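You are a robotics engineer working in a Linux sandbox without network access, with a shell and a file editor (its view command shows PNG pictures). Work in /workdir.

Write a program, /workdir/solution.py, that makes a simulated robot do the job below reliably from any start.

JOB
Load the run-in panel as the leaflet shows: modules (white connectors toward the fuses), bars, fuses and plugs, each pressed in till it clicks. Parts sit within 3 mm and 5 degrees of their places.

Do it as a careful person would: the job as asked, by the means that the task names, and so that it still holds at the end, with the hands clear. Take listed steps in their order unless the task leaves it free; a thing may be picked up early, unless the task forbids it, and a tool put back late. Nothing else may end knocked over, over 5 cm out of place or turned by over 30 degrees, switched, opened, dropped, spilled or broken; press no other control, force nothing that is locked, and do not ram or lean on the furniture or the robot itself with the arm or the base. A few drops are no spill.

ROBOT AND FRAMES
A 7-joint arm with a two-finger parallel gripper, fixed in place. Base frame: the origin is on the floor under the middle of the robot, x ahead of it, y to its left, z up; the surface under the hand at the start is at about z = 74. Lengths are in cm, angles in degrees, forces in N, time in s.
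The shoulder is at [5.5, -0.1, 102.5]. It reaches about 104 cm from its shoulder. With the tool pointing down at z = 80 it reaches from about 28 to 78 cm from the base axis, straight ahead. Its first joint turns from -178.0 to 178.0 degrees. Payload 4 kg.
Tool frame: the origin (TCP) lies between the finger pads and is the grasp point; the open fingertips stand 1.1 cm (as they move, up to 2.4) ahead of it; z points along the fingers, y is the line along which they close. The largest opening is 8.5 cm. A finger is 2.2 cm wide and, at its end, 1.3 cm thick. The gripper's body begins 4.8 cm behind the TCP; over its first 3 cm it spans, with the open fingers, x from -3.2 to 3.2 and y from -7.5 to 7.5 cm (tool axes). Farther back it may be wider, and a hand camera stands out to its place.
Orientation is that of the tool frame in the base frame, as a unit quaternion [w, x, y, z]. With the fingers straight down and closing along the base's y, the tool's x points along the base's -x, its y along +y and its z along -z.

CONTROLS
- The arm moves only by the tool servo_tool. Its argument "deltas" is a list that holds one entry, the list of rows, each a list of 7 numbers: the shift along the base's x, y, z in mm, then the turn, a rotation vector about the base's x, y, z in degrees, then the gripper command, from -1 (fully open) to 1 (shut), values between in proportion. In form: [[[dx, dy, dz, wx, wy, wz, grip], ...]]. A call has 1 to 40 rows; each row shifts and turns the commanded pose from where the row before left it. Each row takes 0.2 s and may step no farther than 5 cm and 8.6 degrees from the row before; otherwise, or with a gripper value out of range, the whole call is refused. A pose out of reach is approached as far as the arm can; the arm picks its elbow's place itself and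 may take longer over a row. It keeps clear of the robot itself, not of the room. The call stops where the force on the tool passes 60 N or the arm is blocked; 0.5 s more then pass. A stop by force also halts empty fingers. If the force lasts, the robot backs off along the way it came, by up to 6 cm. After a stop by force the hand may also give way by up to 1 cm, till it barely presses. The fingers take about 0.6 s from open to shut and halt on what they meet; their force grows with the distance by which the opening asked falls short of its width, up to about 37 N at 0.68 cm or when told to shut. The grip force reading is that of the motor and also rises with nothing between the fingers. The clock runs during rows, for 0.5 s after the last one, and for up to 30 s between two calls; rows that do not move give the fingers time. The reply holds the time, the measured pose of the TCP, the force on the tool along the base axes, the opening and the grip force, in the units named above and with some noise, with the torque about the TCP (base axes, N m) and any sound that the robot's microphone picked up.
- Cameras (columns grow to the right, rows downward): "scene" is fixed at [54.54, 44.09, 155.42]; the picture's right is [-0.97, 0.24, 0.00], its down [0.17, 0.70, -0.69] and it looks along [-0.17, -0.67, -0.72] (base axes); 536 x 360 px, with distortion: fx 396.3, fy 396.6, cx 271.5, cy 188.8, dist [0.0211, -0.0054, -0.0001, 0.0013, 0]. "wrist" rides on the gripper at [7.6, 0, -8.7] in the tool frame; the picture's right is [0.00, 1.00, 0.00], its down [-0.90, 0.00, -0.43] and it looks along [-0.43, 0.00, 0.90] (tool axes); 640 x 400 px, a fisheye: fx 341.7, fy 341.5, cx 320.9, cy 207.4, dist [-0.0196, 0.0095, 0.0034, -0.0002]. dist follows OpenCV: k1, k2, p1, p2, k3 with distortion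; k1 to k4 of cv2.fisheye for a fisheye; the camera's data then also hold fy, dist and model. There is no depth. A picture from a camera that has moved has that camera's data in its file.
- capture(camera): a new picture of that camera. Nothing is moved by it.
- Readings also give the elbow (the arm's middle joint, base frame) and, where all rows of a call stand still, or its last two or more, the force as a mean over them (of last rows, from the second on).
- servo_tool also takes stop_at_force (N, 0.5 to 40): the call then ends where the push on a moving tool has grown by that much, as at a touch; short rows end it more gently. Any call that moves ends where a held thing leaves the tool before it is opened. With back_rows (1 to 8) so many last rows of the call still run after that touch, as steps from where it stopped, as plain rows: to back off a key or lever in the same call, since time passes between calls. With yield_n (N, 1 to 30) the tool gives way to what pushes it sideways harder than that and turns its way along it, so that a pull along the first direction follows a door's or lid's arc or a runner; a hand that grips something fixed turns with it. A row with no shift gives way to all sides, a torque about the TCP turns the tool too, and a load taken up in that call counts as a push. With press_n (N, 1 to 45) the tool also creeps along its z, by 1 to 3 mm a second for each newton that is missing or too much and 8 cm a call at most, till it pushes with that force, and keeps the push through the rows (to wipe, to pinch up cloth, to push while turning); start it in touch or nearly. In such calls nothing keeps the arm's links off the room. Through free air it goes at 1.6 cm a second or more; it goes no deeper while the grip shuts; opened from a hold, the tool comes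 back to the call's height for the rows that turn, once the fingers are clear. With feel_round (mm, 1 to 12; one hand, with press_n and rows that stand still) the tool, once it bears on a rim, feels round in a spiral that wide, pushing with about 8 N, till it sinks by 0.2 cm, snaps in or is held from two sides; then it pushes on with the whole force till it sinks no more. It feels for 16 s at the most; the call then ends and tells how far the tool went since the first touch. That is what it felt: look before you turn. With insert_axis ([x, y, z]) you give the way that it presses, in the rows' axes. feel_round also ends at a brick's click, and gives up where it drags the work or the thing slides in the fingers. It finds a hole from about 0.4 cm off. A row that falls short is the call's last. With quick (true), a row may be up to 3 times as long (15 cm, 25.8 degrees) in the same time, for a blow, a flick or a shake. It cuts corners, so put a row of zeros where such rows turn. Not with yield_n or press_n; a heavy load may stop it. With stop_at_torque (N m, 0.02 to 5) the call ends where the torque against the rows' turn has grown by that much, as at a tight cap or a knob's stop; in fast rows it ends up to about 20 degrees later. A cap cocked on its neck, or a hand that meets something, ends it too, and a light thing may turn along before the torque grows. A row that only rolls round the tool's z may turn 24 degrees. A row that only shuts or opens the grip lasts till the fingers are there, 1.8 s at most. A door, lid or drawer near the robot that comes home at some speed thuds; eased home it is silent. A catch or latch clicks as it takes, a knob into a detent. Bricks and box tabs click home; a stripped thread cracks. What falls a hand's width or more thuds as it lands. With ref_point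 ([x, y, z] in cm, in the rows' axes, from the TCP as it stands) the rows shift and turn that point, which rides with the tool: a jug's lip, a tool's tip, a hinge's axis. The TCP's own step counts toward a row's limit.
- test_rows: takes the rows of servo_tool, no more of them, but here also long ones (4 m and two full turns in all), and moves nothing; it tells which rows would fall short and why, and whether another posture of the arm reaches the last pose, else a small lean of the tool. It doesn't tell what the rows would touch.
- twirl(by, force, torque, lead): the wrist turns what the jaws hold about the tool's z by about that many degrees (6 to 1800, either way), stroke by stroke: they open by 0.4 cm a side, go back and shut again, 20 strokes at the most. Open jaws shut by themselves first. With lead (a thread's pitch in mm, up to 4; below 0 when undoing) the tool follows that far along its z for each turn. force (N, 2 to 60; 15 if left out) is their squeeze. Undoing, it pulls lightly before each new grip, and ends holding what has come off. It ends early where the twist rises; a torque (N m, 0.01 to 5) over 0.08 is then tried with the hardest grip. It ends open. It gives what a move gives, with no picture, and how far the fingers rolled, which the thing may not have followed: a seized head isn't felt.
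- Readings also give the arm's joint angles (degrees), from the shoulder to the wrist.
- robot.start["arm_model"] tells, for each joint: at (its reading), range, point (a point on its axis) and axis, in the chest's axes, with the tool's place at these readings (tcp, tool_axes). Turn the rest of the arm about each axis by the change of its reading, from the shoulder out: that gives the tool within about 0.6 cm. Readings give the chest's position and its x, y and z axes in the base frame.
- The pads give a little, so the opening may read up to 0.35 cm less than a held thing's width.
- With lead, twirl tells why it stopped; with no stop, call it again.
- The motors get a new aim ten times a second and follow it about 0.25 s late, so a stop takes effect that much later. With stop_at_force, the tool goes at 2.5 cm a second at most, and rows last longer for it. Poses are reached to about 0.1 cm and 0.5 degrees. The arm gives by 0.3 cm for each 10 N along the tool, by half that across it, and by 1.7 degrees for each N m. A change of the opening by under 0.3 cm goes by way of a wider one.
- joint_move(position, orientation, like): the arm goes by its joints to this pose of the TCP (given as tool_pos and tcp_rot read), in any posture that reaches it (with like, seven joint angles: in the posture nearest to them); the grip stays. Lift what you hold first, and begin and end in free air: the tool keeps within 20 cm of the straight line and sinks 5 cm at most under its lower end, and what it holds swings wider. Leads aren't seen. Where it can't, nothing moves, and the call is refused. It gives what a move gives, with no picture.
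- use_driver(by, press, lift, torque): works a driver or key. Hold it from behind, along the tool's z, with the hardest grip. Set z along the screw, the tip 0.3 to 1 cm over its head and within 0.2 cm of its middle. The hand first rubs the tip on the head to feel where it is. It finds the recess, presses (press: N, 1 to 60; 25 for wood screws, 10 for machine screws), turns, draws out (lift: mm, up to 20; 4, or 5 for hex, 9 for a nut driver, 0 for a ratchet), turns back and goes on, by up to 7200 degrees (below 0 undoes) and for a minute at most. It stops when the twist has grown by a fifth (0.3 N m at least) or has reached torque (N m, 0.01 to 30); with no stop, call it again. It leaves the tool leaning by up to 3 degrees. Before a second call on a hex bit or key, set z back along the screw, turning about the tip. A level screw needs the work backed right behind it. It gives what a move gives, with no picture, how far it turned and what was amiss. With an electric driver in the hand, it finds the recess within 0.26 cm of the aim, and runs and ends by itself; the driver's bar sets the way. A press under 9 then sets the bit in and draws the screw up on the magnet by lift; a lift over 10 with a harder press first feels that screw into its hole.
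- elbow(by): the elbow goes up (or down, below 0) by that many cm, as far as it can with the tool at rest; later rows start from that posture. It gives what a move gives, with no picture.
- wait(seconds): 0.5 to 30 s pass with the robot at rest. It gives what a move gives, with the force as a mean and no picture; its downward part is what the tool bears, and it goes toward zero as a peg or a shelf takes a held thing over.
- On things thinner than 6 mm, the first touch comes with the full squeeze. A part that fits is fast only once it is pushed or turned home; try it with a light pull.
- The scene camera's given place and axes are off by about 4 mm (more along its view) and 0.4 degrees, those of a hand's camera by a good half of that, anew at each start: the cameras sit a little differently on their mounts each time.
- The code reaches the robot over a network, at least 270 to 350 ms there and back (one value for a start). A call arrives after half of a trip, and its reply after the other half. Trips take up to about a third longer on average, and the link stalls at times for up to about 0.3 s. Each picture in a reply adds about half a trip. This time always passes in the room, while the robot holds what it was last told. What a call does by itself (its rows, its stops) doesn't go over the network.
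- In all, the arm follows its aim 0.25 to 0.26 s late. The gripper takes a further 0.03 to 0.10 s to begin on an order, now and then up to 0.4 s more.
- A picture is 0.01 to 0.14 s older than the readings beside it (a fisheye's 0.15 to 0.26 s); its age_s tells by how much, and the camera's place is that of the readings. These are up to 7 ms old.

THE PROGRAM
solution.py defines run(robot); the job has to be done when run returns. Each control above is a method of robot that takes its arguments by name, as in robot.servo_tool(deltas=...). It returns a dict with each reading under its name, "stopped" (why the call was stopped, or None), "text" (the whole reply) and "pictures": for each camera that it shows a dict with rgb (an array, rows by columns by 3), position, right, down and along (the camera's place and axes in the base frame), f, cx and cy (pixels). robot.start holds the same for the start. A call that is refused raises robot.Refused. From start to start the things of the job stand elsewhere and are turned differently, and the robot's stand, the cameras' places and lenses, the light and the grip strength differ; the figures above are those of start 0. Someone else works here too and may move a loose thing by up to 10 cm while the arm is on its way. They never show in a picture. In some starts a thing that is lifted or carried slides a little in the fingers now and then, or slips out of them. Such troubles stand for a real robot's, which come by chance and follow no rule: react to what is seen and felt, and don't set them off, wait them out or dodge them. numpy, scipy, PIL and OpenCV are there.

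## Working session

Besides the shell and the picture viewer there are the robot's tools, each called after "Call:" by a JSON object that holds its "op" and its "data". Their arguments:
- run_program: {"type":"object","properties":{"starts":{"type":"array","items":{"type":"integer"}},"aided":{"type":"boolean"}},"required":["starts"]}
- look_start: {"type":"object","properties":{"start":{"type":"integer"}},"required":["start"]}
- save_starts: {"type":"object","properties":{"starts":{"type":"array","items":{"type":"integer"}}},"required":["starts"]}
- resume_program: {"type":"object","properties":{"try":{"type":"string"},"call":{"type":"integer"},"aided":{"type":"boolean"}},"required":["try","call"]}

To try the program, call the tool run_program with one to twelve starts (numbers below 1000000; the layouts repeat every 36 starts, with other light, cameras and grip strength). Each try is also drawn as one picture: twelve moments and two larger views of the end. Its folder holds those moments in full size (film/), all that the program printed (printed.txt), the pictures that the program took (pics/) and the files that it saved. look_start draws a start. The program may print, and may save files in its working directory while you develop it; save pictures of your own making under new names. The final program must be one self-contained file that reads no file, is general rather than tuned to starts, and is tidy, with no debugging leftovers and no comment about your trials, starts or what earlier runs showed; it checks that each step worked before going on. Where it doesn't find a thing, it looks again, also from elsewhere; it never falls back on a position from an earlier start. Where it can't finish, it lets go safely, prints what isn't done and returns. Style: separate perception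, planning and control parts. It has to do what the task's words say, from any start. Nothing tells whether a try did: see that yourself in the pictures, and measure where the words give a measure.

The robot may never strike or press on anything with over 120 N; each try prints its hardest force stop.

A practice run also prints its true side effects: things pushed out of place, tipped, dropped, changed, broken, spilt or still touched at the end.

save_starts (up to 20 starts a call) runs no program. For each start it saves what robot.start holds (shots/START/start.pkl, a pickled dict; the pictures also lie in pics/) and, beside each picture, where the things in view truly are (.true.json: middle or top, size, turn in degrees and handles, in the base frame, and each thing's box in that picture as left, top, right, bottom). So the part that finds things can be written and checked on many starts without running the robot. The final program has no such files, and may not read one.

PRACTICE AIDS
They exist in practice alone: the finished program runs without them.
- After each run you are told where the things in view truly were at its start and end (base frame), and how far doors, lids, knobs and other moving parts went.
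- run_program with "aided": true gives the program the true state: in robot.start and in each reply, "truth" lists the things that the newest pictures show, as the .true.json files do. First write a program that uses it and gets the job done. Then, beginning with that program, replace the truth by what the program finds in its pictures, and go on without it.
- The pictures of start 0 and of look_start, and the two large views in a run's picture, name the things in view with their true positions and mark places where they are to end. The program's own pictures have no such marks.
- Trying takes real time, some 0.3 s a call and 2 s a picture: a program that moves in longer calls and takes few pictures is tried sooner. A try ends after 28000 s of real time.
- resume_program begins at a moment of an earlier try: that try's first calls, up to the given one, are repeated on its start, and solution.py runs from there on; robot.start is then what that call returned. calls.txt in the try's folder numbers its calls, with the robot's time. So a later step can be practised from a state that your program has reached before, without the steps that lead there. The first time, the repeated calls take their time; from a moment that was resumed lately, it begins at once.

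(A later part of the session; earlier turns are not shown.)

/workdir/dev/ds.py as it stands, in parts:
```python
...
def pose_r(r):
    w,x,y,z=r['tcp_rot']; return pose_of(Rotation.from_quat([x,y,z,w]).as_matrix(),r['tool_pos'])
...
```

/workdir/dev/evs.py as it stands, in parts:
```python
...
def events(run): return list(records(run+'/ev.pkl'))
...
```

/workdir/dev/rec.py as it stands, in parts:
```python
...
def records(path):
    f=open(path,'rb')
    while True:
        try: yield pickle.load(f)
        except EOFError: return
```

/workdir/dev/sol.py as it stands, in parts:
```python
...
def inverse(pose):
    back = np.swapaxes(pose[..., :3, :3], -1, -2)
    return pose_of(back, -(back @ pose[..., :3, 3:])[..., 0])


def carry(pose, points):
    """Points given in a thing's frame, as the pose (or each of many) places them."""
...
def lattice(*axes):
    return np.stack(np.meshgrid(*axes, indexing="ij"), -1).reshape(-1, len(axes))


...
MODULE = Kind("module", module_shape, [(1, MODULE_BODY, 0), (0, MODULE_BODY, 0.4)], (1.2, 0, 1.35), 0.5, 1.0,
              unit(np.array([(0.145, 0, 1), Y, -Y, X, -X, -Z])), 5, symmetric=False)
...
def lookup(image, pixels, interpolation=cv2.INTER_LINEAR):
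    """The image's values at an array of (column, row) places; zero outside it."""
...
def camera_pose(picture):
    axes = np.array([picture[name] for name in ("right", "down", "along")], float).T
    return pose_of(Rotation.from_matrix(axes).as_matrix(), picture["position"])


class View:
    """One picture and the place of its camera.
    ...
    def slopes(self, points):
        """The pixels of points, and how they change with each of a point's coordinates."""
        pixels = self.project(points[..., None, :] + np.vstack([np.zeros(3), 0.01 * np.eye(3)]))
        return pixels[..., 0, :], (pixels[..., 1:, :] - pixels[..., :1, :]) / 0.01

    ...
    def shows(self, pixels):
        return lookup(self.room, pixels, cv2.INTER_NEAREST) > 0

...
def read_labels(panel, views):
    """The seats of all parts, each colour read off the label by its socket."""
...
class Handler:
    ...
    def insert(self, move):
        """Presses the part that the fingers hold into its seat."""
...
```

```bash
cd /workdir && cat src/65_world.py src/75_grasps.py
```

```text
class World:
    """Where things are, as far as the pictures have shown."""

    def __init__(self, panel, seats, leaflet, shoulder, clarity=0.6):
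        """`clarity` is the share of the panel's edges that the camera bears out; parts are judged against it."""
        self.sure, self.likely = 0.92 * clarity, 0.6 * clarity
        self.panel, self.bench = panel, shifted(panel, -Z * BOARD_HEIGHT)
        self.seats, self.leaflet, self.shoulder = seats, leaflet, shoulder
        self.racks, self.ground = [], None
        self.parts = [Part(kind, colour) for kind, colours in STEPS for colour in colours]

    def loose(self, kind, colour):
        return [part for part in self.parts if (part.kind, part.colour) == (kind, colour) and not part.seat]

    def in_turn(self, parts):
        """Those of the parts that may go next: the ones on the panel, which are in the way, or else all that aren't lost."""
        known = [part for part in parts if part.pose is not None]
        return [part for part in known if covers(PANEL.boxes, carry(inverse(self.panel), part.centre()))] or known

    def empty_seats(self, kind, colour):
        filled = [part.seat for part in self.parts]
        return [seat for seat in self.seats if (seat.kind, seat.colour) == (kind, colour) and seat not in filled]

    def placed(self, without=()):
        return [(part.shape, part.pose) for part in self.parts if part.pose is not None and part not in without]

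    def terrain(self, without=()):
        return self.ground.plus(self.placed(without))

    def _taken(self, points, colour):
        """Which points lie on something known to have this colour, or where no part can be."""
        foot = carry(inverse(self.leaflet @ pose_of(turn(-X * LEAFLET_LEAN))), points)
        taken = (np.abs(foot[..., 0]) < LEAFLET.high[0] + 0.5) & (foot[..., 1] > -0.3)
        labels = [seat.label for seat in self.seats if seat.colour == colour]
        labels = PANEL.boxes[np.array(PANEL.paints) == "label"] if colour in COLOURLESS else np.vstack(labels)
        taken |= covers(labels, carry(inverse(self.panel), points), 0.3)
        for part in self.parts:
            if part.pose is not None and (part.colour == colour or colour in COLOURLESS):
                cloud = carry(part.pose, part.shape.surface(0.5))
                near = np.linalg.norm((points - part.centre())[..., :2], axis=-1) < part.shape.radius + 1
                taken[near] |= cKDTree(cloud[:, :2]).query(points[near][:, :2])[0] < 0.5
        return taken

    def _is_known(self, part, pose):
        """Whether a part at this pose would take up the room of another one."""
        cloud = carry(pose, part.shape.surface(0.5))
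        return any(np.mean(shape.depth(carry(inverse(other), cloud)) > -0.05) > 0.15
                   for shape, other in self.placed([part]))

    def take_stock(self, views):
        """Finds the racks and all loose parts anew."""
        self.racks = find_racks(self.bench, views)
        self.ground = bare_terrain(self.panel, self.shoulder).plus([(LEAFLET, self.leaflet)] + self.racks)
        for part in self.parts:
            if not part.seat:
                part.forget()
        self.search(views)

    def _seeds(self, part, views, centre=None, reach=0):
        """Rough poses of what has a part's colour and isn't known, on the whole bench or within reach of a point."""
        xs, ys = BENCH_X, (BENCH_Y[0], 40)
        if centre is not None:
            x, y, _ = carry(inverse(self.bench), centre)
            xs, ys = (x - reach, x + reach), (y - reach, y + reach)
        plan = Plan(self.bench, xs, ys, 0.25)
        plan.points[..., 2] = self.ground.under(plan.points) + part.kind.lying
        return seeds(part, plan, views, behind(LEAFLET, self.leaflet), self._taken(plan.points, part.colour))

    def hints(self, part, views):
        """The places most worth a closer look for a lost part."""
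        return [seed[:3, 3] for seed in itertools.islice(self._seeds(part, views), 3)]

    def search(self, views, centre=None, reach=0):
        """Looks for all lost parts in the views, on the whole bench or within reach of a point."""
        for colour in ("metal", "green", "blue", "red", "yellow", "pink", "orange", "purple", "white"):
            self.search_colour(colour, views, self.likely, centre, reach)

    def search_colour(self, colour, views, least, centre=None, reach=0):
        """Looks for the lost parts of one colour; the views must bear out at least this share of their edges."""
        lost = [part for part in self.parts if part.colour == colour and part.pose is None]
        if not lost:
            return
        model, terrain, doubtful = lost[0], self.terrain(), []
        for seed in itertools.islice(self._seeds(model, views, centre, reach), len(lost) + 6):
            place = seed[:3, 3]
            tried = any(share > 0.8 * self.sure and length(carry(pose, model.shape.centre) - place) < 2.5
                        for share, pose in doubtful)
            if lost and not tried and not self._taken(place[None], colour)[0]:
                pose, share = identify(model, seed, clearest(model, views, place), terrain)
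                # Much else is white, so a white part is taken to be where it fits best of all.
                if share > self.sure and colour != "white" and not self._is_known(lost[-1], pose):
                    self._found(lost.pop(), pose, views)
                elif share > least:
                    doubtful.append((share, pose))
        for _, pose in sorted(doubtful, key=lambda fitted: -fitted[0]):
            if lost and not self._is_known(lost[-1], pose):
                self._found(lost.pop(), pose, views)

    @staticmethod
    def _found(part, pose, views):
        part.pose = pose
        part.views = clearest(part, views, part.centre())[:2]

    def confirm(self, part, view):
        """Makes a part's pose exact with a new, close view; tells whether it still lies as the older views show it."""
        terrain, views = self.terrain([part]), [view] + part.views
        seed = pose_of(part.pose[:3, :3] if part.kind is not BAR else turn(Z * heading(part.pose[:3, 0])), part.centre())
        fits = [refine(part, part.pose, views, terrain), identify(part, seed, views, terrain)]
        pose = fits[int(fits[1][1] > fits[0][1] + 0.05)][0]
        fresh = fit(part.shape, pose, [view], (0.5, 0.5, 0.003, 0.05, 0.05, 8), 0.25, terrain.hides, np.eye(3))
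        distance, angle = gap_between(pose, fresh)
        share = support(part.shape, fresh, [view], terrain.hides)
        if share < self.likely / part.leeway or distance > 0.2 * part.leeway or angle > 4 * part.leeway:
            return False
        self._found(part, fresh, views)
        return True

    def sits(self, part, views):
        """Whether the views show a part where it was put."""
        if not views:
            return False
        hidden = self.terrain([part]).hides
        pose = fit(part.shape, part.pose, views, (0.3, 0.3, 0.05, 1, 1, 4), 0.3, hidden)
        distance, angle = gap_between(pose, part.pose)
        return support(part.shape, pose, views, hidden) > 0.6 * self.likely and distance < 0.35 and angle < 5


# =============================================================================
# Planning: how to take a part and where to bring it
# =============================================================================

HOVER = 5.0
# How much wider than the part the fingers open on each side, with room to spare and without.
ROOMY, SNUG = 0.65, 0.28
STEEPEST = 62
# How far a part may drop as it is set aside, where the pads reach the bench before it does.
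DROP = 0.6


class Grasps:
    """The ways to hold a kind of part by one pair of its faces, as poses of the tool in the part's frame."""

    def __init__(self, shape, axis, box, penalty):
        low, high = np.reshape(box, (3, 2)).T
        self.width, middle, size = (high - low)[axis], (low + high) / 2, np.delete(high - low, axis)
        face = np.insert(lattice(*((np.arange(12) - 5.5) / 12 * side for side in size)), axis, 0, 1)
        jaw, step = np.eye(3)[axis], np.clip(size.min() / 6, 0.1, 0.2)
        poses, costs, groups = [], [], []
        for group, angle in enumerate(np.arange(0, 360, 7.5)):
            along = turn(jaw * angle) @ np.roll(jaw, 1)
            axes = np.array([np.cross(jaw, along), jaw, along])
            side, _, depth = axes @ face.T
            half = side.max() + 0.8
            tips = lattice(spread(-half, half, max(step, half / 10)), [0],
                           spread(depth.min() + 0.1, min(depth.max() + 1.0, depth.min() + 3.2), step))
            # Only what the pads cover even if the hand falls a little short counts.
            touching = (np.abs(side - tips[:, :1]) < PAD_HALF_WIDTH - 0.05) & (depth < tips[:, 2:] - 0.1)
            area = touching.mean(1) * size.prod()
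            keep = area > min(0.25, 0.12 * size.prod())
            contact = touching[keep] @ face / touching[keep].sum(1)[:, None]
            poses.append(pose_of(axes.T, middle + (tips[keep] - Z * fingertip(self.width)) @ axes))
            costs.append(penalty + 5 * (1 - np.sqrt(area[keep] / min(size.prod(), 2.2 * size.min())).clip(0, 1))
                         + 0.4 * length(contact) + 0.15 * np.abs(tips[keep, 0]))
            groups.append(np.full(keep.sum(), group))
        pads = self.pads(0.2) * [1, 1.01, 1]
        clear = np.concatenate([shape.depth(carry(batch, pads)).max(1) < 0 for batch in poses])
        self.poses, self.costs, self.groups = (np.concatenate(each)[clear] for each in (poses, costs, groups))

    def pads(self, spare):
        """The rims of both pads, over the way that they go from so much wider than the part until they hold it."""
        tip = fingertip(self.width)
        across = spread(self.width / 2 + 0.02, self.width / 2 + spare + 1.3, 0.6)
        across = np.r_[across, -across]
        return np.vstack([lattice(spread(-PAD_HALF_WIDTH, PAD_HALF_WIDTH, 0.3), across, [tip]),
                          lattice((-PAD_HALF_WIDTH, PAD_HALF_WIDTH), across, tip - np.array([0.4, 0.9, 1.5, 2.4]))])


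class Goal(NamedTuple):
    """A pose to bring a part to, the seat if it is one, and what it costs to go on from there."""

    pose: np.ndarray
    seat: Seat = None
    cost: float = 0.0


@dataclass
class Move:
    """A part's way from where it lies to a seat, or to a spot on the bench where it can be taken anew."""

    cost: float
    part: Part
    grasp: np.ndarray
    width: float
    spare: float
    goal: np.ndarray
    seat: Seat


class Drag(NamedTuple):
    """Where the shut fingertips go, on top of a part or beside it, and the shift by which they then slide it."""

    cost: float
    part: Part
    tool: np.ndarray
    shift: np.ndarray
    on_top: bool


def above(tool, height=HOVER):
    """The tool drawn back the most upright way along which the fingers pass the faces that they are to hold."""
    return shifted(tool, height * unit(Z - tool[..., :3, 1] * tool[..., 2:3, 1]))


class Planner:
    """Chooses grasps that leave room for the hand, and that the arm can reach, at both ends of a move."""

    # What it costs to set a part down and take it anew.
    REGRASP = 1.0

    def __init__(self, world, kinematics):
        self.world, self.kinematics = world, kinematics
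        self.grasps, self.hand = {}, None
        self.palm, self.wrist = Shape(PALM_BOXES, 9).surface(1.2), Shape(WRIST_BOXES, 9).surface(2.4)
        self.tips = Shape(finger_boxes(0)[:2], 9).surface(0.3)
        # Poses of the tool that came to nothing, and from where and by how much parts were to slide.
        self.failed, self.dragged = [], []

    def _grasps(self, part):
        if part.kind not in self.grasps:
            self.grasps = {part.kind: [Grasps(part.shape, *hold) for hold in part.kind.holds]}
        return self.grasps[part.kind]

    @staticmethod
    def _pad_costs(grasps, chosen, pose, terrain, clearance):
        """What the chosen grasps cost with the part at a pose, by the tool's lean and the room for the pads."""
        tools = pose @ grasps.poses[chosen]
        lean = angle_between(tools[:, :3, 2], -Z)
        costs, spares = np.full(len(tools), np.inf), np.full(len(tools), SNUG)
        left = np.nonzero((lean < STEEPEST) & (np.abs(tools[:, 2, 1]) < 0.72))[0]
        for spare, margin, cost in ((SNUG, 0.1, 0.7), (SNUG, 0.3, 0.35), (ROOMY, 0.3, 0)):
            if len(left):
                left = left[terrain.room(tools[left], grasps.pads(spare), margin) > clearance]
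                costs[left], spares[left] = cost + 0.5 * (lean[left] / 45) ** 2, spare
        return costs, spares

    def hand_costs(self, tools, gap, terrain):
        """What it costs to have the hand at these poses and above them; infinite where it can't be."""
        costs = 1.5 * self.kinematics.solve(above(tools), tools)[1]
        links = Shape(finger_boxes(gap)[2:], 9).surface(0.7)
        for cloud, margin, least in ((links, 0.3, 0.1), (self.palm, 0.8, 0.4), (self.wrist, 1.6, 0.6)):
            left = np.nonzero(np.isfinite(costs))[0]
            if len(left):
                room = terrain.room(tools[left], cloud, margin)
                costs[left] += np.where(room > least, 0.5 * ramp(room, least + 1, least), np.inf)
        for tool in self.failed:
            near = (length(tools[:, :3, 3] - tool[:3, 3]) < 2) & (np.einsum("nij,ij->n", tools[:, :3, :3], tool[:3, :3]) > 2.9)
            costs += 1.5 * near
        return costs

    def _best_move(self, part, start, goals, terrain):
        """The cheapest move of a part from a pose to any of the goals, or None."""
        best = None
        for grasps in self._grasps(part):
            # A thin part is taken with the pads right down on the ground.
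            costs, spares = self._pad_costs(grasps, slice(None), start, terrain, 0.02 if part.kind is FUSE else 0.12)
            takes = np.nonzero(np.isfinite(costs))[0]
            for goal, seat, onward in goals if len(takes) else []:
                total = onward + (grasps.costs + costs)[takes] + self._pad_costs(grasps, takes, goal, terrain, 0.14)[0]
                order = np.argsort(total)[:np.isfinite(total).sum()]
                order = order[np.unique(grasps.groups[takes[order]], return_index=True)[1]]
                if not len(order):
                    continue
                chosen, total = np.tile(takes[order], 2), np.tile(total[order], 2)
                poses = grasps.poses[chosen] @ pose_of(turn(Z * np.repeat([[0], [180]], len(order), 0)))
                for pose in (start, goal):
                    total += self.hand_costs(pose @ poses, grasps.width + 2 * SNUG, terrain)
                if self.hand is not None and start is part.pose:
                    total += 0.08 * (3 - np.einsum("nij,ij->n", (start @ poses)[:, :3, :3], self.hand[:3, :3]))
                i = total.argmin()
                if total[i] < (best.cost if best else np.inf):
                    best = Move(total[i], part, poses[i], grasps.width, spares[chosen[i]], goal, seat)
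        return best

    def _free_spots(self, terrain, near):
        """Places on the bench with room around them, the handiest first and each well away from the others."""
        bench = self.world.bench
        plan = Plan(bench, (BENCH_X[0] + 8, BENCH_X[1] - 8), (BENCH_Y[0] + 5, 26), 1.0)
        free = sum(terrain.under(plan.points, margin) < bench[2, 3] + 0.05 for margin in (3.5, 4.5, 5.5, 7))
        reach = length((plan.points - self.kinematics.shoulder)[..., :2])
        scores = np.where(free > 0, 30 + free - ((reach - 48) / 12) ** 2 - length(plan.points - near) / 15, 0)
        return [plan.points[cell] for cell in itertools.islice(plan.peaks(scores, 8, 0.1), 12)]

    def _lying(self, part, up, spot, terrain):
        """Poses in which the part would lie on a spot with a direction of its frame up."""
        rotations = turn(Z * np.arange(0, 360, 30)[:, None]) @ upended(up)
        poses = pose_of(rotations, spot - rotations @ part.shape.centre)
        poses = shifted(poses, Z * (spot[2] - carry(poses[0], part.shape.outline)[:, 2].min()))
        on_bench = carry(inverse(self.world.bench) @ poses, part.shape.outline)[..., 1].min(1) > BENCH_Y[0] + 2
        return poses[on_bench & (terrain.room(poses, part.shape.outline, 1.2) > -0.05)]

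    def aside(self, part, seats, limit):
        """A move to a free spot from which the part gets to a seat, for less than a limit; or None.

        Where there is no limit, a move that only brings the part nearer to upright will do.
        """
        terrain, kind = self.world.terrain([part]), part.kind
        spots, best = self._free_spots(terrain, part.centre()), None
        for up in kind.rests[:kind.stable]:
            righting, tries = None, 6
            for spot in spots:
                poses = self._lying(part, up, spot, terrain)
                raised = [kind.twins(shifted(pose, Z * DROP)) for pose in poses]
                move = self._best_move(part, part.pose, [Goal(twin) for twins in raised for twin in twins], terrain)
                if move is None or move.cost + self.REGRASP + kind.cost > limit:
                    tries -= 2 * (len(poses) > 3)
                    if tries < 0:
                        break
                    continue
                if part.pose[2, :3] @ kind.rests[0] < up @ kind.rests[0] - 0.6:
                    righting = righting or move
                onward = [self._best_move(part, pose, seats, terrain) for pose in poses]
                goals = [Goal(twin, None, then.cost + self.REGRASP) for twins, then in zip(raised, onward) if then
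                         for twin in twins]
                move = self._best_move(part, part.pose, goals, terrain)
                if move and move.cost < limit:
                    if best and move.cost > limit - 0.5:
                        return move
                    best, limit = move, move.cost
                elif best:
                    return best
            if best or righting and not np.isfinite(limit):
                return best or righting
        return None

    def has_room(self, move, goal):
        """Whether the hand can bring the part to a goal as it now holds it."""
        tool, terrain = (goal @ move.grasp)[None], self.world.terrain([move.part])
        pads = Shape(finger_boxes(move.width + 0.04)[:2], 9).surface(0.3)
        return terrain.room(tool, pads, 0)[0] > -0.05 and np.isfinite(self.hand_costs(tool, move.width, terrain)[0])

    def put_away(self, move):
        """Poses on free spots in which the hand can set down the part that it holds."""
        terrain, kind = self.world.terrain([move.part]), move.part.kind
        for up, spot in itertools.product(kind.rests[:kind.stable], self._free_spots(terrain, move.goal[:3, 3])):
            poses = np.array([twin for pose in self._lying(move.part, up, spot, terrain) for twin in kind.twins(pose)])
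            if len(poses):
                tools = shifted(poses @ move.grasp, Z * DROP)
                lean = angle_between(tools[:, :3, 2], -Z)
                costs = self.hand_costs(tools, move.width, terrain) + np.where(lean < STEEPEST + 10, lean / 30, np.inf)
                if np.isfinite(costs).any():
                    yield poses[np.argmin(costs)]

    def pressing(self, part, point, slack):
        """Upright poses with the shut fingertips on a point of a part, give or take some slack, and their costs."""
        terrain, offsets = self.world.terrain([part]), lattice(*2 * [np.linspace(-slack, slack, 5)], [0])
        axes = part.pose[:3, :3] @ upended(part.pose[2, :3]).T @ turn(Z * np.arange(0, 360, 30)[:, None]) @ DOWN
        tools = pose_of(axes[:, None], point + Z * fingertip(0) + offsets @ np.swapaxes(axes, 1, 2)).reshape(-1, 4, 4)
        costs = self.hand_costs(tools, 0, terrain) + np.tile(length(offsets), len(axes))
        return tools, np.where(terrain.room(tools, self.tips, 0.1) > 0.05, costs, np.inf)

    def _drags_on_top(self, part, cloud, shifts, terrain):
        """Per shift: the best way to slide a part by pressing on its top."""
        summit = cloud[cloud[:, 2] > cloud[:, 2].max() - 0.15]
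        tools, costs = self.pressing(part, np.r_[summit[:, :2].mean(0), summit[:, 2].max()], 0.7)
        order = np.argsort(costs)[:40]
        # What stands tall rolls or jams under the fingers.
        tall = 4 * ramp(np.ptp(cloud[:, 2]), 0.8, 1.6)
        totals = np.array([tall + costs[i] + 30 * terrain.rise(carry(tools[i], self.tips), shifts)
                           + self.hand_costs(shifted(tools[[i] * len(shifts)], shifts), 0, terrain) for i in order])
        return [Drag(total.min(), part, tools[order[total.argmin()]], shift, True) for total, shift in zip(totals.T, shifts)]

    def _drag_beside(self, part, cloud, shift, terrain, standing):
        """The best way to push a part by a shift from its side; `standing` is the terrain with the part on it."""
        frame = pose_of(turn(Z * heading(shift)), part.centre() * [1, 1, 0])
        along, across, height = carry(inverse(frame), cloud).T
        tools, costs = [], []
        for yaw, side in itertools.product((0, 90, 180, 270), (-0.8, 0, 0.8)):
            deep, wide = (1.3, PAD_HALF_WIDTH) if yaw % 180 else (PAD_HALF_WIDTH, 1.3)
            back = along[np.abs(across - side) < wide + 0.25].min() - deep - 0.35
            lane = lattice(spread(back - deep, back + deep + length(shift), 0.2), spread(side - wide, side + wide, 0.2), [0])
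            floor = terrain.under(carry(frame, lane), 0.1).max() + 0.15
            overlap = height[np.abs(across - side) < wide - 0.2].max() - floor
            tools.append(frame @ pose_of(turn(Z * yaw) @ DOWN, [back, side, floor + fingertip(0)]))
            costs.append(abs(side) + 2 * ramp(overlap, 0.8, 0.25) if overlap > 0.25 else np.inf)
        tools = np.array(tools)
        costs = costs + self.hand_costs(tools, 0, standing) + self.hand_costs(shifted(tools, shift), 0, terrain)
        return Drag(costs.min(), part, tools[costs.argmin()], shift, False)

    def drag(self, part):
        """A way to slide a part out of a tight spot without lifting it, or None."""
        terrain, cloud = self.world.terrain([part]), carry(part.pose, part.shape.surface(0.2))
        shifts = np.vstack([turn(Z * np.arange(0, 360, 15)[:, None]) @ X * far for far in (2.5, 4.5)])
        ends = cloud + shifts[:, None]
        ground = terrain.under(cloud).min() + 0.1
        crowding = sum(np.mean(terrain.under(ends, margin) > ground, 1) for margin in (0, 0.5, 1, 2, 3, 4.5))
        crowding += 150 * terrain.intrusion(cloud, shifts)
        for place, shift in self.dragged:
            crowding += 3 * (length(place - part.centre()) < 1.5) * (angle_between(shifts, shift) < 35)
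        crowding += 9 * (carry(inverse(self.world.bench), ends)[..., 1].min(1) < BENCH_Y[0] + 3)
        standing = self.world.terrain()
        beside = [self._drag_beside(part, cloud, shift, terrain, standing) for shift in shifts]
        drags = self._drags_on_top(part, cloud, shifts, terrain) + beside
        totals = np.tile(crowding, 2) + [drag.cost for drag in drags]
        return drags[totals.argmin()] if totals.min() < 20 else None

    def next_move(self, parts, seats, hand=None):
        """The move that best serves to get one of the parts to one of the seats, with the hand at a pose; or None."""
        self.hand = hand
        goals = [Goal(twin, seat) for seat in seats for twin in seat.kind.twins(seat.pose)]
        moves = [self._best_move(part, part.pose, goals, self.world.terrain([part])) for part in parts]
        direct = min(filter(None, moves), key=lambda move: move.cost, default=None)
        if direct and direct.cost < 2 * self.REGRASP + direct.part.kind.cost:
            return direct
        return next(filter(None, (self.aside(part, goals, direct.cost if direct else np.inf) for part in parts)), direct)
```

View /workdir/runs/015_start41/film.png

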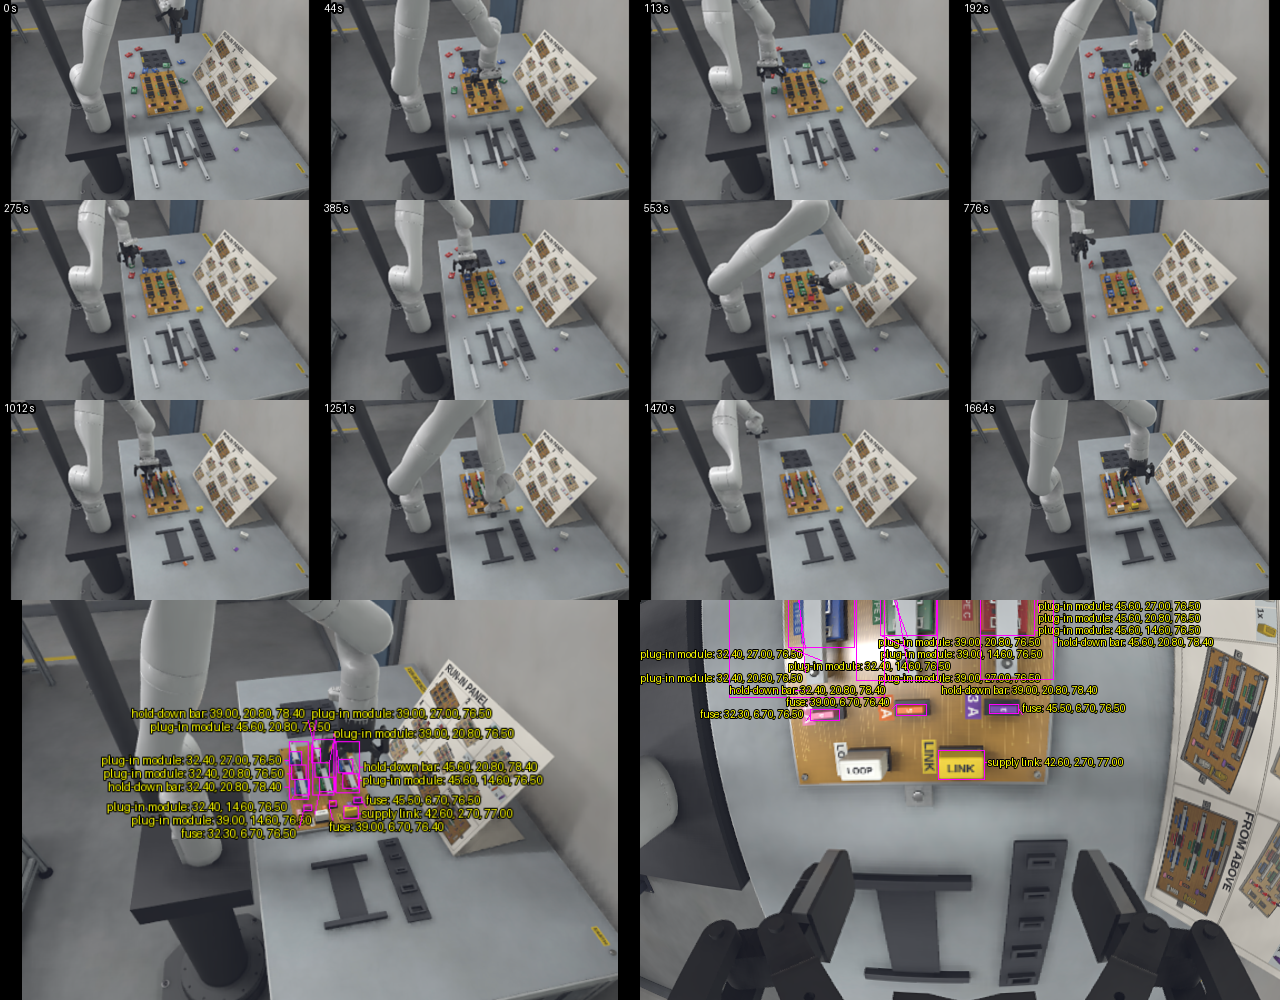

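View /workdir/v/l8.png

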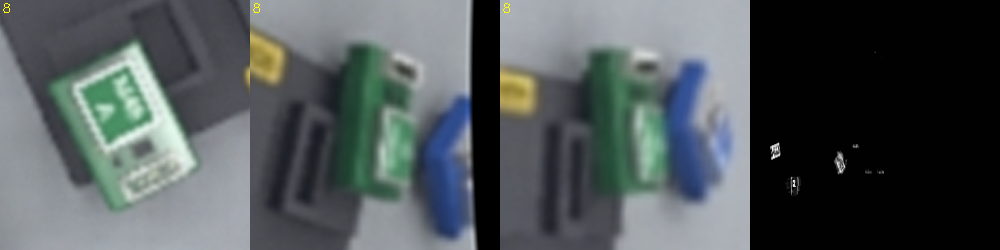

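```bash
cd /workdir && cat > dev/t50.py <<'E'
import sys, pickle, glob, json, numpy as np, cv2
sys.path.insert(0,'/workdir/dev')
# rectify the leaflet from the survey pictures of a run
import sol
from sol import *
import evs
print([n for n in dir(evs) if not n.startswith('_')][:40])
E
OMP_NUM_THREADS=1 python3 dev/t50.py; cat dev/evs.py; cat dev/t43.py | head -50; cat dev/hooks.py
```

```text
['Arm', 'BAR', 'BAR_HANDLE', 'BENCH_HEIGHT', 'BENCH_X', 'BENCH_Y', 'BOARD_HEIGHT', 'CAMERA_AT', 'CAM_AXES', 'COLOURLESS', 'DISTINCT', 'DOWN', 'DROP', 'Drag', 'Edges', 'FAR', 'FULL_GAP', 'FUSE', 'FUSE_BODY', 'Goal', 'Grasps', 'HOVER', 'HUES', 'Handler', 'Image', 'Job', 'KINDS', 'Kind', 'Kinematics', 'LEAFLET', 'LEAFLET_LEAN', 'Lens', 'Likeness', 'MODULE', 'MODULE_BODY', 'Move', 'NAME', 'NO_LOAD', 'NamedTuple', 'OTHER_SPOTS']
from ds import *
def events(run): return list(records(run+'/ev.pkl'))
def all_views(run,mount=None):
    vs={}; n=-1
    for name,k,r in records(run+'/rec.pkl'):
        n+=1
        if isinstance(r,str): continue
        if name=='start': start=r; cam=inverse(pose_r(r))@camera_pose(r['pictures']['wrist'])
        if 'tool_pos' in r: last=r
        if name=='capture' and k['camera']=='wrist': vs[n]=View(r['pictures']['wrist'],camera_pose(r['pictures']['wrist'])@inverse(cam),last['finger_gap'],mount); vs[n].truth=r.get('truth')
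    return start,vs
KINDS={k.name:k for k in (MODULE,BAR,FUSE,PLUG)}
def world_at(run,n):
    start=next(records(run+'/rec.pkl'))[2]; e=[e for e in events(run) if e['tag']=='world' and e['n']<=n][-1]; K=Kinematics(start)
    W=World(e['panel'],[],e['leaflet'],K.shoulder); W.racks=[(RACKS[i],q) for i,q in e['racks']]; W.ground=bare_terrain(W.panel,K.shoulder).plus([(LEAFLET,W.leaflet)]+W.racks)
    for p,q in zip(W.parts,e['poses']): p.pose=q
    return start,W,K,e
def calls(run): return list(records(run+'/rec.pkl'))
"""first survey search again, against the truth: runs..."""
from evs import *
for r in sys.argv[1:]:
    run=glob.glob(f'runs/{r.split("_")[0]}_start{r.split("_")[1]}')[0]; ev=events(run); e=[x for x in ev if x['tag']=='world'][0]; M=[x for x in ev if x['tag']!='world'][0]['mount']
    vs=[]; truth={}
    for n,(name,k,x) in enumerate(records(run+'/rec.pkl')):
        if n>e['n']: break
        if isinstance(x,str): continue
        if name=='start': cam=inverse(pose_r(x))@camera_pose(x['pictures']['wrist']); st=x
        if name=='capture': vs.append(View(x['pictures']['wrist'],camera_pose(x['pictures']['wrist'])@inverse(cam),8.5,M))
        for t in x.get('truth') or []: truth[(t['name'],tuple(t['centre']))]=t
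    W=World(e['panel'],read_labels(e['panel'],vs[:6]),e['leaflet'],Kinematics(st).shoulder,support(PANEL,e['panel'],vs[:6])); t=time.time(); W.take_stock(vs); o=f'{r} {time.time()-t:.0f}s racks {len(W.racks)}'
    for p,old in zip(W.parts,e['poses']):
        if p.pose is None: o+=f' | LOST {p.name}'; continue
        if p.colour=='white':
            if old is None or length(carry(old,p.shape.centre)-p.centre())>.4: o+=f' | white {carry(inverse(W.panel),p.centre()).round(1)} was {None if old is None else carry(inverse(W.panel)@old,p.shape.centre).round(1)}'
            continue
        d,dy,dt,tt=compare(p,list(truth.values()))
        if length(d)>.4 or abs(dt)>12 or (abs(dy)>10 and tt['tilt']<50): o+=f' | {p.name} {d.round(1)} y{dy:.0f} t{dt:.0f}'
    print(o,flush=True)
"""Wraps the program's functions so that a run logs what it saw and decided (dev only)."""
import sys, traceback, numpy as np, time, pickle, builtins, resource
def install(G,R):
    np.set_printoptions(suppress=True,precision=2,linewidth=200)
    ev=open('ev.pkl','ab'); S={}
    def rel(a,b):
        d=G['inverse'](a)@b; return f"{d[:3,3].round(2)} {G['rotvec_of'](d[:3,:3]).round(1)}"
    def loc(p):
        W=S.get('W'); return (G['carry'](G['inverse'](W.panel),p)).round(1) if W else p
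    def dump(tag,part,pose,view,**k): pickle.dump(dict(tag=tag,n=getattr(view,'n',None),kind=part.kind.name,colour=part.colour,pose=pose,mount=G['inverse'](view.given)@view.pose,**k),ev); ev.flush()
    def wrap(owner,name,after=None,before=None):
        f=owner[name] if isinstance(owner,dict) else getattr(owner,name)
        def g(*a,**k):
            b=before(*a,**k) if before else None; t=time.process_time(); r=f(*a,**k)
            if after: after(r,b,time.process_time()-t,*a,**k)
            return r
        owner.__setitem__(name,g) if isinstance(owner,dict) else setattr(owner,name,g)
    def tag(r,b,t,*a,**k): r.n=R.n
    wrap(G['Arm'],'photo',tag)
    def searched(r,b,t,W,views,*a):
        S['W']=W; R.say(f'  SEARCH {t:.0f}s',[(p.name,loc(p.centre()).tolist()) if p.pose is not None else 'LOST '+p.name for p in b] if len(b)<8 else ['LOST '+p.name for p in b if p.pose is None])
        for p in b:
            if p.pose is not None and len(b)<8: dump('found',p,p.pose,p.views[0])
    wrap(G['World'],'search',searched,lambda W,*a:[p for p in W.parts if p.pose is None])
    wrap(G['World'],'hints',lambda r,b,t,W,p,vs:R.say('  HINTS',p.name,[loc(x).tolist() for x in r]))
    def confirmed(r,b,t,W,p,v):
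        sh=G['support'](p.shape,p.pose,[v]); R.say(f'  CONFIRM {p.name} {r} {rel(b,p.pose)} share {sh:.2f} up {p.pose[2,:3].round(2)} {t:.1f}s'); dump('confirm' if r else 'NOconfirm',p,p.pose,v)
    wrap(G['World'],'confirm',confirmed,lambda W,p,v:p.pose)
    def planned(m,b,t,P,parts,seats,hand=None):
        pickle.dump(dict(tag='world',n=R.n,panel=P.world.panel,leaflet=P.world.leaflet,racks=[(G['RACKS'].index(a),q) for a,q in P.world.racks],poses=[p.pose for p in P.world.parts],colour=parts[0].colour,seats=[s.pose for s in seats],hand=hand),ev); ev.flush()
        if m is None: return R.say(f'  PLAN none {parts[0].name} {t:.1f}s')
        lean=[round(float(G['angle_between']((q@m.grasp)[:3,2],-G['Z']))) for q in (m.part.pose,m.goal)]
        R.say(f'  PLAN {m.part.name} at {loc(m.part.centre())} -> {"seat" if m.seat else "ASIDE"} {loc(m.goal[:3,3])} cost {m.cost:.1f} w {m.width:.1f} spare {m.spare} lean {lean} {t:.1f}s')
    wrap(G['Planner'],'next_move',planned)
    wrap(G['Handler'],'drag',None,lambda H,d:R.say(f'  DRAG {d.part.name} top {d.on_top} cost {d.cost:.1f} at {loc(d.part.centre())} by {d.shift.round(1)}'))
    def held(r,b,t,p,pose,v):
        ax=v.tool[:3,:3]; c=p.shape.centre
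        R.say(f"  INHAND {p.name} share {r[1]:.2f} d {((G['carry'](r[0],c)-G['carry'](pose,c))@ax).round(2)} rot {(G['rotvec_of'](r[0][:3,:3]@pose[:3,:3].T)@ax).round(1)}"); dump('inhand',p,r[0],v,prior=pose)
    wrap(G,'in_hand',held)
    def sits(r,b,t,W,p,views):
        seat=p.pose; q=G['fit'](p.shape,seat,views,(.3,.3,.05,1,1,4),.3); R.say(f"  SITS {p.name} {r} {rel(seat,q)} share {G['support'](p.shape,q,views):.2f}"); dump('sits' if r else 'NOsits',p,seat,views[0])
    wrap(G['World'],'sits',sits)
    def inserted(r,b,t,H,m): R.say(f"  INSERTED {m.part.name} {rel(m.goal,H.arm.pose@G['inverse'](m.grasp))} {H.arm.clicked} {H.arm.latches}")
    wrap(G['Handler'],'insert',inserted)
    def say(*a):
        R.say('  PRINT',*a); builtins.print(*a); e=sys.exc_info()[1]
        if e is not None and not isinstance(e,G['Trouble']): R.say(traceback.format_exc())
    G['print']=say
def finish(R): R.say(f'END cpu {time.process_time():.0f}s mem {resource.getrusage(0).ru_maxrss/1e3:.0f}MB real {time.time()-R.t0:.0f}s')
```

```bash
cd /workdir && cat src/30_view.py src/50_fixtures.py
```

```text
# =============================================================================
# Perception: pictures
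# =============================================================================

# Per paint: hue, how far the hue may stray, and the least saturation.
HUES = {"red": (357, 15, 0.35), "green": (148, 35, 0.3), "blue": (218, 22, 0.35),
        "pink": (337, 16, 0.17), "orange": (19, 10, 0.42), "purple": (274, 24, 0.27),
        "yellow": (51, 10, 0.42), "tan": (36, 11, 0.33)}
# Per paint without a hue: how much brighter than the bench it is, at the least and for certain.
COLOURLESS = {"white": (1.05, 1.3), "metal": (0.98, 1.2)}


def ramp(values, low, high):
    return np.clip((values - low) / (high - low), 0, 1)


class Tints:
    """Tells how well an array of colours goes with each paint, from 0 to 1."""

    def __init__(self, colours):
        hsv = cv2.cvtColor(np.float32(colours).reshape(1, -1, 3), cv2.COLOR_RGB2HSV) if colours.size else colours
        self.hue, self.saturation, self.value = np.moveaxis(hsv.reshape(colours.shape), -1, 0)

    def __call__(self, paint):
        hue, saturation, value = self.hue, self.saturation, self.value
        if paint in HUES:
            middle, width, least = HUES[paint]
            # Glare makes a colour brighter and paler.
            least = least * (1 - 0.55 * ramp(value, 0.9, 1.3))
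            return (ramp(np.abs((hue - middle + 180) % 360 - 180), 1.4 * width, 0.8 * width)
                    * ramp(saturation, 0.6 * least, 1.2 * least) * ramp(value * saturation, 0.05, 0.12))
        neutral = ramp(saturation, 0.42, 0.22)
        if paint == "dark":
            return ramp(value, 0.72, 0.52) * ramp(value * saturation, 0.22, 0.12)
        if paint == "white":
            return neutral * ramp(value, 0.55, 0.75)
        if paint == "pale":
            return ramp(saturation, 0.6, 0.3) * ramp(value, 0.4, 0.65)
        if paint == "metal":
            return neutral * ramp(value, 0.3, 0.5)
        if paint in ("hollow", "hole", "print"):
            return ramp(value, 1.1, 0.75)
        return np.ones_like(value)


def lookup(image, pixels, interpolation=cv2.INTER_LINEAR):
    """The image's values at an array of (column, row) places; zero outside it."""
    count = pixels.size // 2
    width = max(1, min(count, 4096))
    rows = -(-max(count, 1) // width)
    places = np.zeros((rows * width, 2), np.float32)
    places[:count] = pixels.reshape(-1, 2)
    values = cv2.remap(image, places.reshape(rows, width, 2), None, interpolation)
    return values.reshape((-1,) + image.shape[2:])[:count].reshape(pixels.shape[:-1] + image.shape[2:])


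def cast(boxes, origin, rays):
    """Per ray: the distance to the first box that it meets, that box and the axis of the face."""
    slope = 1 / np.where(np.abs(rays) < 1e-9, 1e-9, rays).T[:, :, None]
    a, b = ((boxes[:, side] - origin).T[:, None] * slope for side in (0, 1))
    enter = np.minimum(a, b)
    near = enter.max(0)
    near[(near > np.maximum(a, b).min(0)) | (near < 0)] = np.inf
    first = np.arange(len(rays)), near.argmin(1)
    return near[first], np.where(np.isfinite(near[first]), first[1], -1), enter[:, first[0], first[1]].argmax(0)


class Lens:
    """Maps between a camera's own frame and its pixels."""

    def __init__(self, picture):
        self.focal = np.array([picture["f"], picture.get("fy", picture["f"])])
        self.middle = np.array([picture["cx"], picture["cy"]])
        self.dist = np.array(picture.get("dist", np.zeros(5)), float)
        self.fisheye = picture.get("model") == "fisheye"
        self.size = np.array(picture["rgb"].shape[1::-1])

    def project(self, points):
        x, y, depth = points[..., 0], points[..., 1], points[..., 2]
        if self.fisheye:
            k1, k2, k3, k4 = self.dist
            radius = np.sqrt(x * x + y * y) + 1e-9
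            angle = np.minimum(np.arctan2(radius, depth), 1.5)
            square = angle * angle
            factor = angle / radius * (1 + square * (k1 + square * (k2 + square * (k3 + square * k4))))
            x, y = x * factor, y * factor
        else:
            k1, k2, p1, p2, k3 = self.dist
            x, y = (np.clip(side / np.maximum(depth, 1e-3), -1.5, 1.5) for side in (x, y))
            square = x * x + y * y
            factor = 1 + square * (k1 + square * (k2 + square * k3)) + 2 * (p2 * x + p1 * y)
            x, y = x * factor + p2 * square, y * factor + p1 * square
        return np.stack([x * self.focal[0] + self.middle[0], y * self.focal[1] + self.middle[1]], -1)

    def rays(self, pixels):
        matrix = np.array([[self.focal[0], 0, self.middle[0]], [0, self.focal[1], self.middle[1]], Z])
        undistort = cv2.fisheye.undistortPoints if self.fisheye else cv2.undistortPoints
        plane = undistort(np.array(pixels, float).reshape(-1, 1, 2), matrix, self.dist)[:, 0]
        return unit(np.c_[plane, np.ones(len(plane))]).reshape(np.shape(pixels)[:-1] + (3,))


def camera_pose(picture):
    axes = np.array([picture[name] for name in ("right", "down", "along")], float).T
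    return pose_of(Rotation.from_matrix(axes).as_matrix(), picture["position"])


class View:
    """One picture and the place of its camera.

    A view of the hand's camera also has the tool's pose and the fingers' gap.
    `mount` is the correction that calibration has found for the camera's given place.
    """

    def __init__(self, picture, tool=None, gap=FULL_GAP, mount=None):
        self.given, self.lens, self.tool, self.gap = camera_pose(picture), Lens(picture), tool, gap
        self.rgb = np.ascontiguousarray(picture["rgb"][..., :3])
        self.grey = self._bench_colour()
        self.backdrop = self._bench_light()
        self.remount(np.eye(4) if mount is None else mount)

    def remount(self, mount):
        self.pose = self.given @ mount
        self.eye = self.pose[:3, 3]
        self.room = self._unmasked()

    def _bench_colour(self):
        pixels = self.rgb[::4, ::4].reshape(-1, 3).astype(np.float32) + 1
        light = pixels.mean(1)
        grey = (np.ptp(pixels, axis=1) < 0.25 * light) & (light > 0.55 * np.percentile(light, 85))
        if grey.mean() < 0.03:
            return np.full(3, np.percentile(light, 75), np.float32)
        return np.median(pixels[grey] / light[grey, None], 0) * np.median(light[grey])

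    def _bench_light(self):
        """How bright the bare bench is across the picture, at an eighth of its size."""
        tints = Tints(cv2.resize(self.rgb, None, fx=1 / 8, fy=1 / 8, interpolation=cv2.INTER_AREA) / self.grey)
        light = 1.0
        for slack in (0.3, 0.18, 0.12):
            bare = np.float32((tints.saturation < 0.12) & (np.abs(tints.value / light - 1) < slack)) + 1e-3
            light = cv2.GaussianBlur(bare * np.maximum(tints.value, 0.75), (0, 0), 4) / cv2.GaussianBlur(bare, (0, 0), 4)
        return light

    def _unmasked(self):
        """One where the picture shows the room, zero on the fingers and at its border."""
        mask = np.zeros(self.rgb.shape[:2], np.uint8)
        mask[3:-3, 3:-3] = 1
        for cloud in finger_outlines(self.gap) if self.tool is not None else []:
            outline = cv2.convexHull(np.round(self.project(carry(self.tool, cloud))).astype(np.int32))
            cv2.fillConvexPoly(mask, outline, 0)
            cv2.polylines(mask, [outline], True, 0, 3)
        return mask

    def project(self, points):
        return self.lens.project((points - self.eye) @ self.pose[:3, :3])

    def slopes(self, points):
        """The pixels of points, and how they change with each of a point's coordinates."""
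        pixels = self.project(points[..., None, :] + np.vstack([np.zeros(3), 0.01 * np.eye(3)]))
        return pixels[..., 0, :], (pixels[..., 1:, :] - pixels[..., :1, :]) / 0.01

    def rays(self, pixels):
        return self.lens.rays(pixels) @ self.pose[:3, :3].T

    def on_plane(self, pixels, height):
        rays = self.rays(pixels)
        return self.eye + rays * (height - self.eye[2]) / np.minimum(rays[..., 2:], -1e-3)

    def scale_at(self, point):
        """Pixels per cm there."""
        return self.lens.focal[0] / length(point - self.eye)

    def shows(self, pixels):
        return lookup(self.room, pixels, cv2.INTER_NEAREST) > 0

    def colours(self, pixels, interpolation=cv2.INTER_LINEAR):
        """White-balanced colours, with the bench at a brightness of about one."""
        return lookup(self.rgb, pixels, interpolation) / self.grey

    def evidence(self, paint, pixels):
        """From -1 to 1, whether these pixels show a paint; white and metal count where they outshine the bench."""
        tints = Tints(self.colours(pixels))
        if paint not in COLOURLESS:
            return 2 * tints(paint) - 1
        shine = tints.value / np.maximum(lookup(self.backdrop, (pixels + 0.5) / 8 - 0.5), 0.75)
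        return 2 * ramp(shine, *COLOURLESS[paint]) * ramp(tints.saturation, 0.35, 0.2) - 1


# =============================================================================
# Perception: the panel, its labels, the racks and the leaflet
# =============================================================================

class Plan:
    """A grid of cells laid on a level plane: pictures as they would be from straight above."""

    def __init__(self, frame, xs, ys, cell):
        self.frame, self.cell = frame, cell
        flat = lattice(np.arange(*xs, cell), np.arange(*ys, cell))
        self.points = carry(frame, np.c_[flat, np.zeros(len(flat))]).reshape(len(np.arange(*xs, cell)), -1, 3)

    def mean(self, views, paint, hidden=None):
        """The views' evidence for a paint in each cell, near views counting for more; NaN where none shows it."""
        total, weights = np.zeros((2,) + self.points.shape[:2], np.float32)
        for view in views:
            distance = length(self.points - view.eye)
            cells = np.nonzero(distance < 2.2 * (view.eye[2] - self.points[..., 2]))
            pixels = view.project(self.points[cells])
            weight = view.shows(pixels) * (30 / distance[cells]) ** 4
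            if hidden is not None:
                weight *= ~hidden(view, self.points[cells])
            total[cells] += weight * view.evidence(paint, pixels)
            weights[cells] += weight
        return total / np.where(weights > 0, weights, np.nan)

    def peaks(self, scores, apart, least):
        """The cells with the highest scores, in order, each some way from those before it."""
        scores = np.nan_to_num(scores, nan=-1)
        while scores.max() > least:
            cell = np.unravel_index(scores.argmax(), scores.shape)
            yield cell
            scores[length((self.points - self.points[cell])[..., :2]) < apart] = -1

    def matches(self, values, pattern, radius, yaws, least):
        """Poses at which `pattern`, a function of a thing's own points, fits the values; the best first."""
        steps = np.arange(-int(radius / self.cell), int(radius / self.cell) + 1) * self.cell
        offsets = lattice(steps, steps, [0])
        values = np.nan_to_num(values)
        best, best_yaw = np.full(values.shape, -1.0), np.zeros(values.shape)
        for yaw in yaws:
            kernel = pattern(offsets @ turn(Z * yaw)).reshape(len(steps), -1).astype(np.float32)
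            score = cv2.filter2D(values, -1, kernel / np.abs(kernel).sum(), borderType=cv2.BORDER_CONSTANT)
            best_yaw[score > best] = yaw
            best = np.maximum(best, score)
        for cell in self.peaks(best, 2.5, least):
            yield pose_of(self.frame[:3, :3] @ turn(Z * best_yaw[cell]), self.points[cell])


def sharpest(views, point, count):
    """The few views that show a point best."""
    ring = point + 1.5 * turn(Z * np.arange(0, 360, 60)[:, None])[:, 0]
    merits = np.array([view.shows(view.project(ring)).mean() ** 2 * view.scale_at(point) for view in views])
    return [views[i] for i in np.argsort(-merits)[:count] if merits[i] > 0.3 * merits.max()]


def covers(boxes, points, margin=0.0):
    """Whether points lie over any of the boxes."""
    flat = points[..., None, :2]
    return ((flat > boxes[:, 0, :2] - margin) & (flat < boxes[:, 1, :2] + margin)).all(-1).any(-1)


def find_panel(views, plan, yaws):
    """The panel's rough pose by its tan board, or None."""
    board, sockets = PANEL.boxes[:1], PANEL.boxes[np.array(PANEL.paints) == "dark"]

    def pattern(points):
        return 2.0 * (covers(board, points) & ~covers(sockets, points)) - covers(board, points, 2.5)

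    return next(plan.matches(plan.mean(views, "tan"), pattern, 27, yaws, 0.35), None)


def find_racks(bench, views):
    """The dark racks that stand on the bench, as (shape, pose)."""
    plan = Plan(shifted(bench, 0.7 * Z), BENCH_X, (BENCH_Y[0], 35), 0.4)
    dark = plan.mean(views, "dark")
    dark[covers(PANEL.solids, carry(inverse(bench), plan.points))] = -1
    racks = []
    for shape in RACKS:
        def pattern(points):
            return 2.0 * covers(shape.boxes, points) - covers(shape.boxes, points, 1.2)

        for pose in itertools.islice(plan.matches(dark, pattern, shape.radius + 2, np.arange(-88, 90, 4), 0.15), 4):
            near = sharpest(views, pose[:3, 3], 3)
            pose = fit(shape, shifted(pose, -0.7 * Z), near, (1, 1, 0.001, 0.001, 0.001, 3), 1.0)
            if support(shape, pose, near) > 0.33:
                dark[covers(shape.boxes, carry(inverse(pose), plan.points), 0.4)] = -1
                racks.append((shape, pose))
                break
    return racks


def find_leaflet(bench, views):
    """The pose at which the outline of the sheet parts bright paper from what lies behind it."""
    half, height = LEAFLET.high[:2]
    across, up = spread(2 - half, half - 2, 2.5), spread(2, height - 2, 2)
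    rim = np.vstack([lattice(across, [0, height], [0]), lattice([-half, half], up, [0])])
    inward = -np.sign(rim - LEAFLET.centre) * (np.abs(rim - LEAFLET.centre) > [half - 1, height / 2 - 1, 1])
    best = np.array([[3.0, 28.0, 0.0]])
    for reach, step, band in (((14, 10, 14), (1, 1, 2), 0.8), ((1, 0.75, 1.5), (0.33, 0.25, 0.5), 0.45)):
        trials = (best[:, None] + lattice(*(spread(-r, r, s) for r, s in zip(reach, step)))).reshape(-1, 3)
        poses = bench @ pose_of(turn(Z * trials[:, 2:]) @ turn(X * LEAFLET_LEAN), trials * [1, 1, 0] + 0.4 * Z)
        score = 0
        for view in views:
            inside, outside = (view.project(carry(poses, rim + side * band * inward)) for side in (1, -1))
            contrast = (view.colours(inside) - view.colours(outside))[..., 0]
            score = score + (np.clip(contrast, -0.2, 0.2) * view.shows(inside) * view.shows(outside)).sum(1)
        best = trials[np.argsort(-score)[:12]]
    return poses[score.argmax()]


@dataclass(eq=False)
class Seat:
    """Where a part of some kind and colour is to end, and the box of its label in the panel's frame."""

    kind: Kind
    colour: str
    pose: np.ndarray
    label: np.ndarray = None


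def read_labels(panel, views):
    """The seats of all parts, each colour read off the label by its socket."""
    seats = [Seat(BAR, "metal", panel @ pose_of(None, (0, y, POST_SHOULDER))) for y in ROWS]
    for kind in (MODULE, FUSE, PLUG):
        colours = [colour for step_kind, step in STEPS if step_kind is kind for colour in step]
        sockets = [socket[1:] for socket in SOCKETS if socket[0] is kind]
        likeness = np.zeros((len(sockets), len(colours)))
        for row, (_, (x, y, half_x, half_y)) in enumerate(sockets):
            patch = Plan(panel, (x - 0.9 * half_x, x + 0.9 * half_x), (y - 0.6 * half_y, y + 0.7 * half_y), 0.1)
            for column, colour in enumerate(colours):
                likeness[row, column] = np.nan_to_num(patch.mean(views, colour), nan=-1).mean()
        for row, column in zip(*linear_sum_assignment(likeness, maximize=True)):
            (x, y, _, _, top), label = sockets[row]
            seats.append(Seat(kind, colours[column], panel @ pose_of(None, (x, y, top)), corners([decal("", *label, 0)[1:]])))
    return seats
```

```bash
cd /workdir && cat > dev/t50.py <<'E'
"""rectified leaflet of runs"""
from evs import *
out=[]
for r in sys.argv[1:]:
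    run=glob.glob(f'runs/{r.split("_")[0]}_start{r.split("_")[1]}')[0]; ev=events(run); e=[x for x in ev if x['tag']=='world'][0]; M=[x for x in ev if x['tag']!='world'][0]['mount']
    vs=[]
    for n,(name,k,x) in enumerate(records(run+'/rec.pkl')):
        if n>e['n']: break
        if isinstance(x,str): continue
        if name=='start': cam=inverse(pose_r(x))@camera_pose(x['pictures']['wrist']); st=x
        if name=='capture': vs.append(View(x['pictures']['wrist'],camera_pose(x['pictures']['wrist'])@inverse(cam),8.5,M))
    c=0.055
    P=carry(e['leaflet'],lattice(np.arange(-21,21,c),np.arange(30,0,-c),[0])).reshape(len(np.arange(-21,21,c)),-1,3).transpose(1,0,2)
    best=np.zeros(P.shape[:2]); img=np.zeros(P.shape,np.uint8)
    for v in vs:
        px,sl=v.slopes(P); a=np.einsum('...ij,i->...j',sl,e['leaflet'][:3,0]); b=np.einsum('...ij,i->...j',sl,e['leaflet'][:3,1])
        res=np.abs(a[...,0]*b[...,1]-a[...,1]*b[...,0])*v.shows(px)
        m=res>best; img[m]=lookup(v.rgb,px)[m]; best[m]=res[m]
    out.append(img); print(r,[(round(s.pose[0,3],0)*0+round(carry(inverse(e['panel']),s.pose[:3,3])[1],1),s.colour) for s in read_labels(e['panel'],vs[:6])[3:] if s.kind is not MODULE or abs(carry(inverse(e['panel']),s.pose[:3,3])[0])<1])
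while len(out)%2: out.append(out[0]*0)
Image.fromarray(np.vstack([np.hstack(out[i:i+2]) for i in range(0,len(out),2)])).save('v/a.png')
E
OMP_NUM_THREADS=1 python3 dev/t50.py 015_41 015_36 015_38 015_45
```

```text
015_41 [(np.float64(-6.6), 'red'), (np.float64(0.0), 'green'), (np.float64(6.6), 'blue'), (np.float64(-6.6), 'pink'), (np.float64(0.0), 'orange'), (np.float64(6.6), 'purple'), (np.float64(-3.6), 'white'), (np.float64(3.6), 'yellow')]
015_36 [(np.float64(-6.6), 'red'), (np.float64(0.0), 'green'), (np.float64(6.6), 'blue'), (np.float64(-6.6), 'pink'), (np.float64(0.0), 'orange'), (np.float64(6.6), 'purple'), (np.float64(-3.6), 'white'), (np.float64(3.6), 'yellow')]
015_38 [(np.float64(-6.6), 'red'), (np.float64(0.0), 'green'), (np.float64(6.6), 'blue'), (np.float64(-6.6), 'pink'), (np.float64(0.0), 'orange'), (np.float64(6.6), 'purple'), (np.float64(-3.6), 'white'), (np.float64(3.6), 'yellow')]
015_45 [(np.float64(-6.6), 'red'), (np.float64(0.0), 'green'), (np.float64(6.6), 'blue'), (np.float64(-6.6), 'pink'), (np.float64(0.0), 'orange'), (np.float64(6.6), 'purple'), (np.float64(-3.6), 'white'), (np.float64(3.6), 'yellow')]
```

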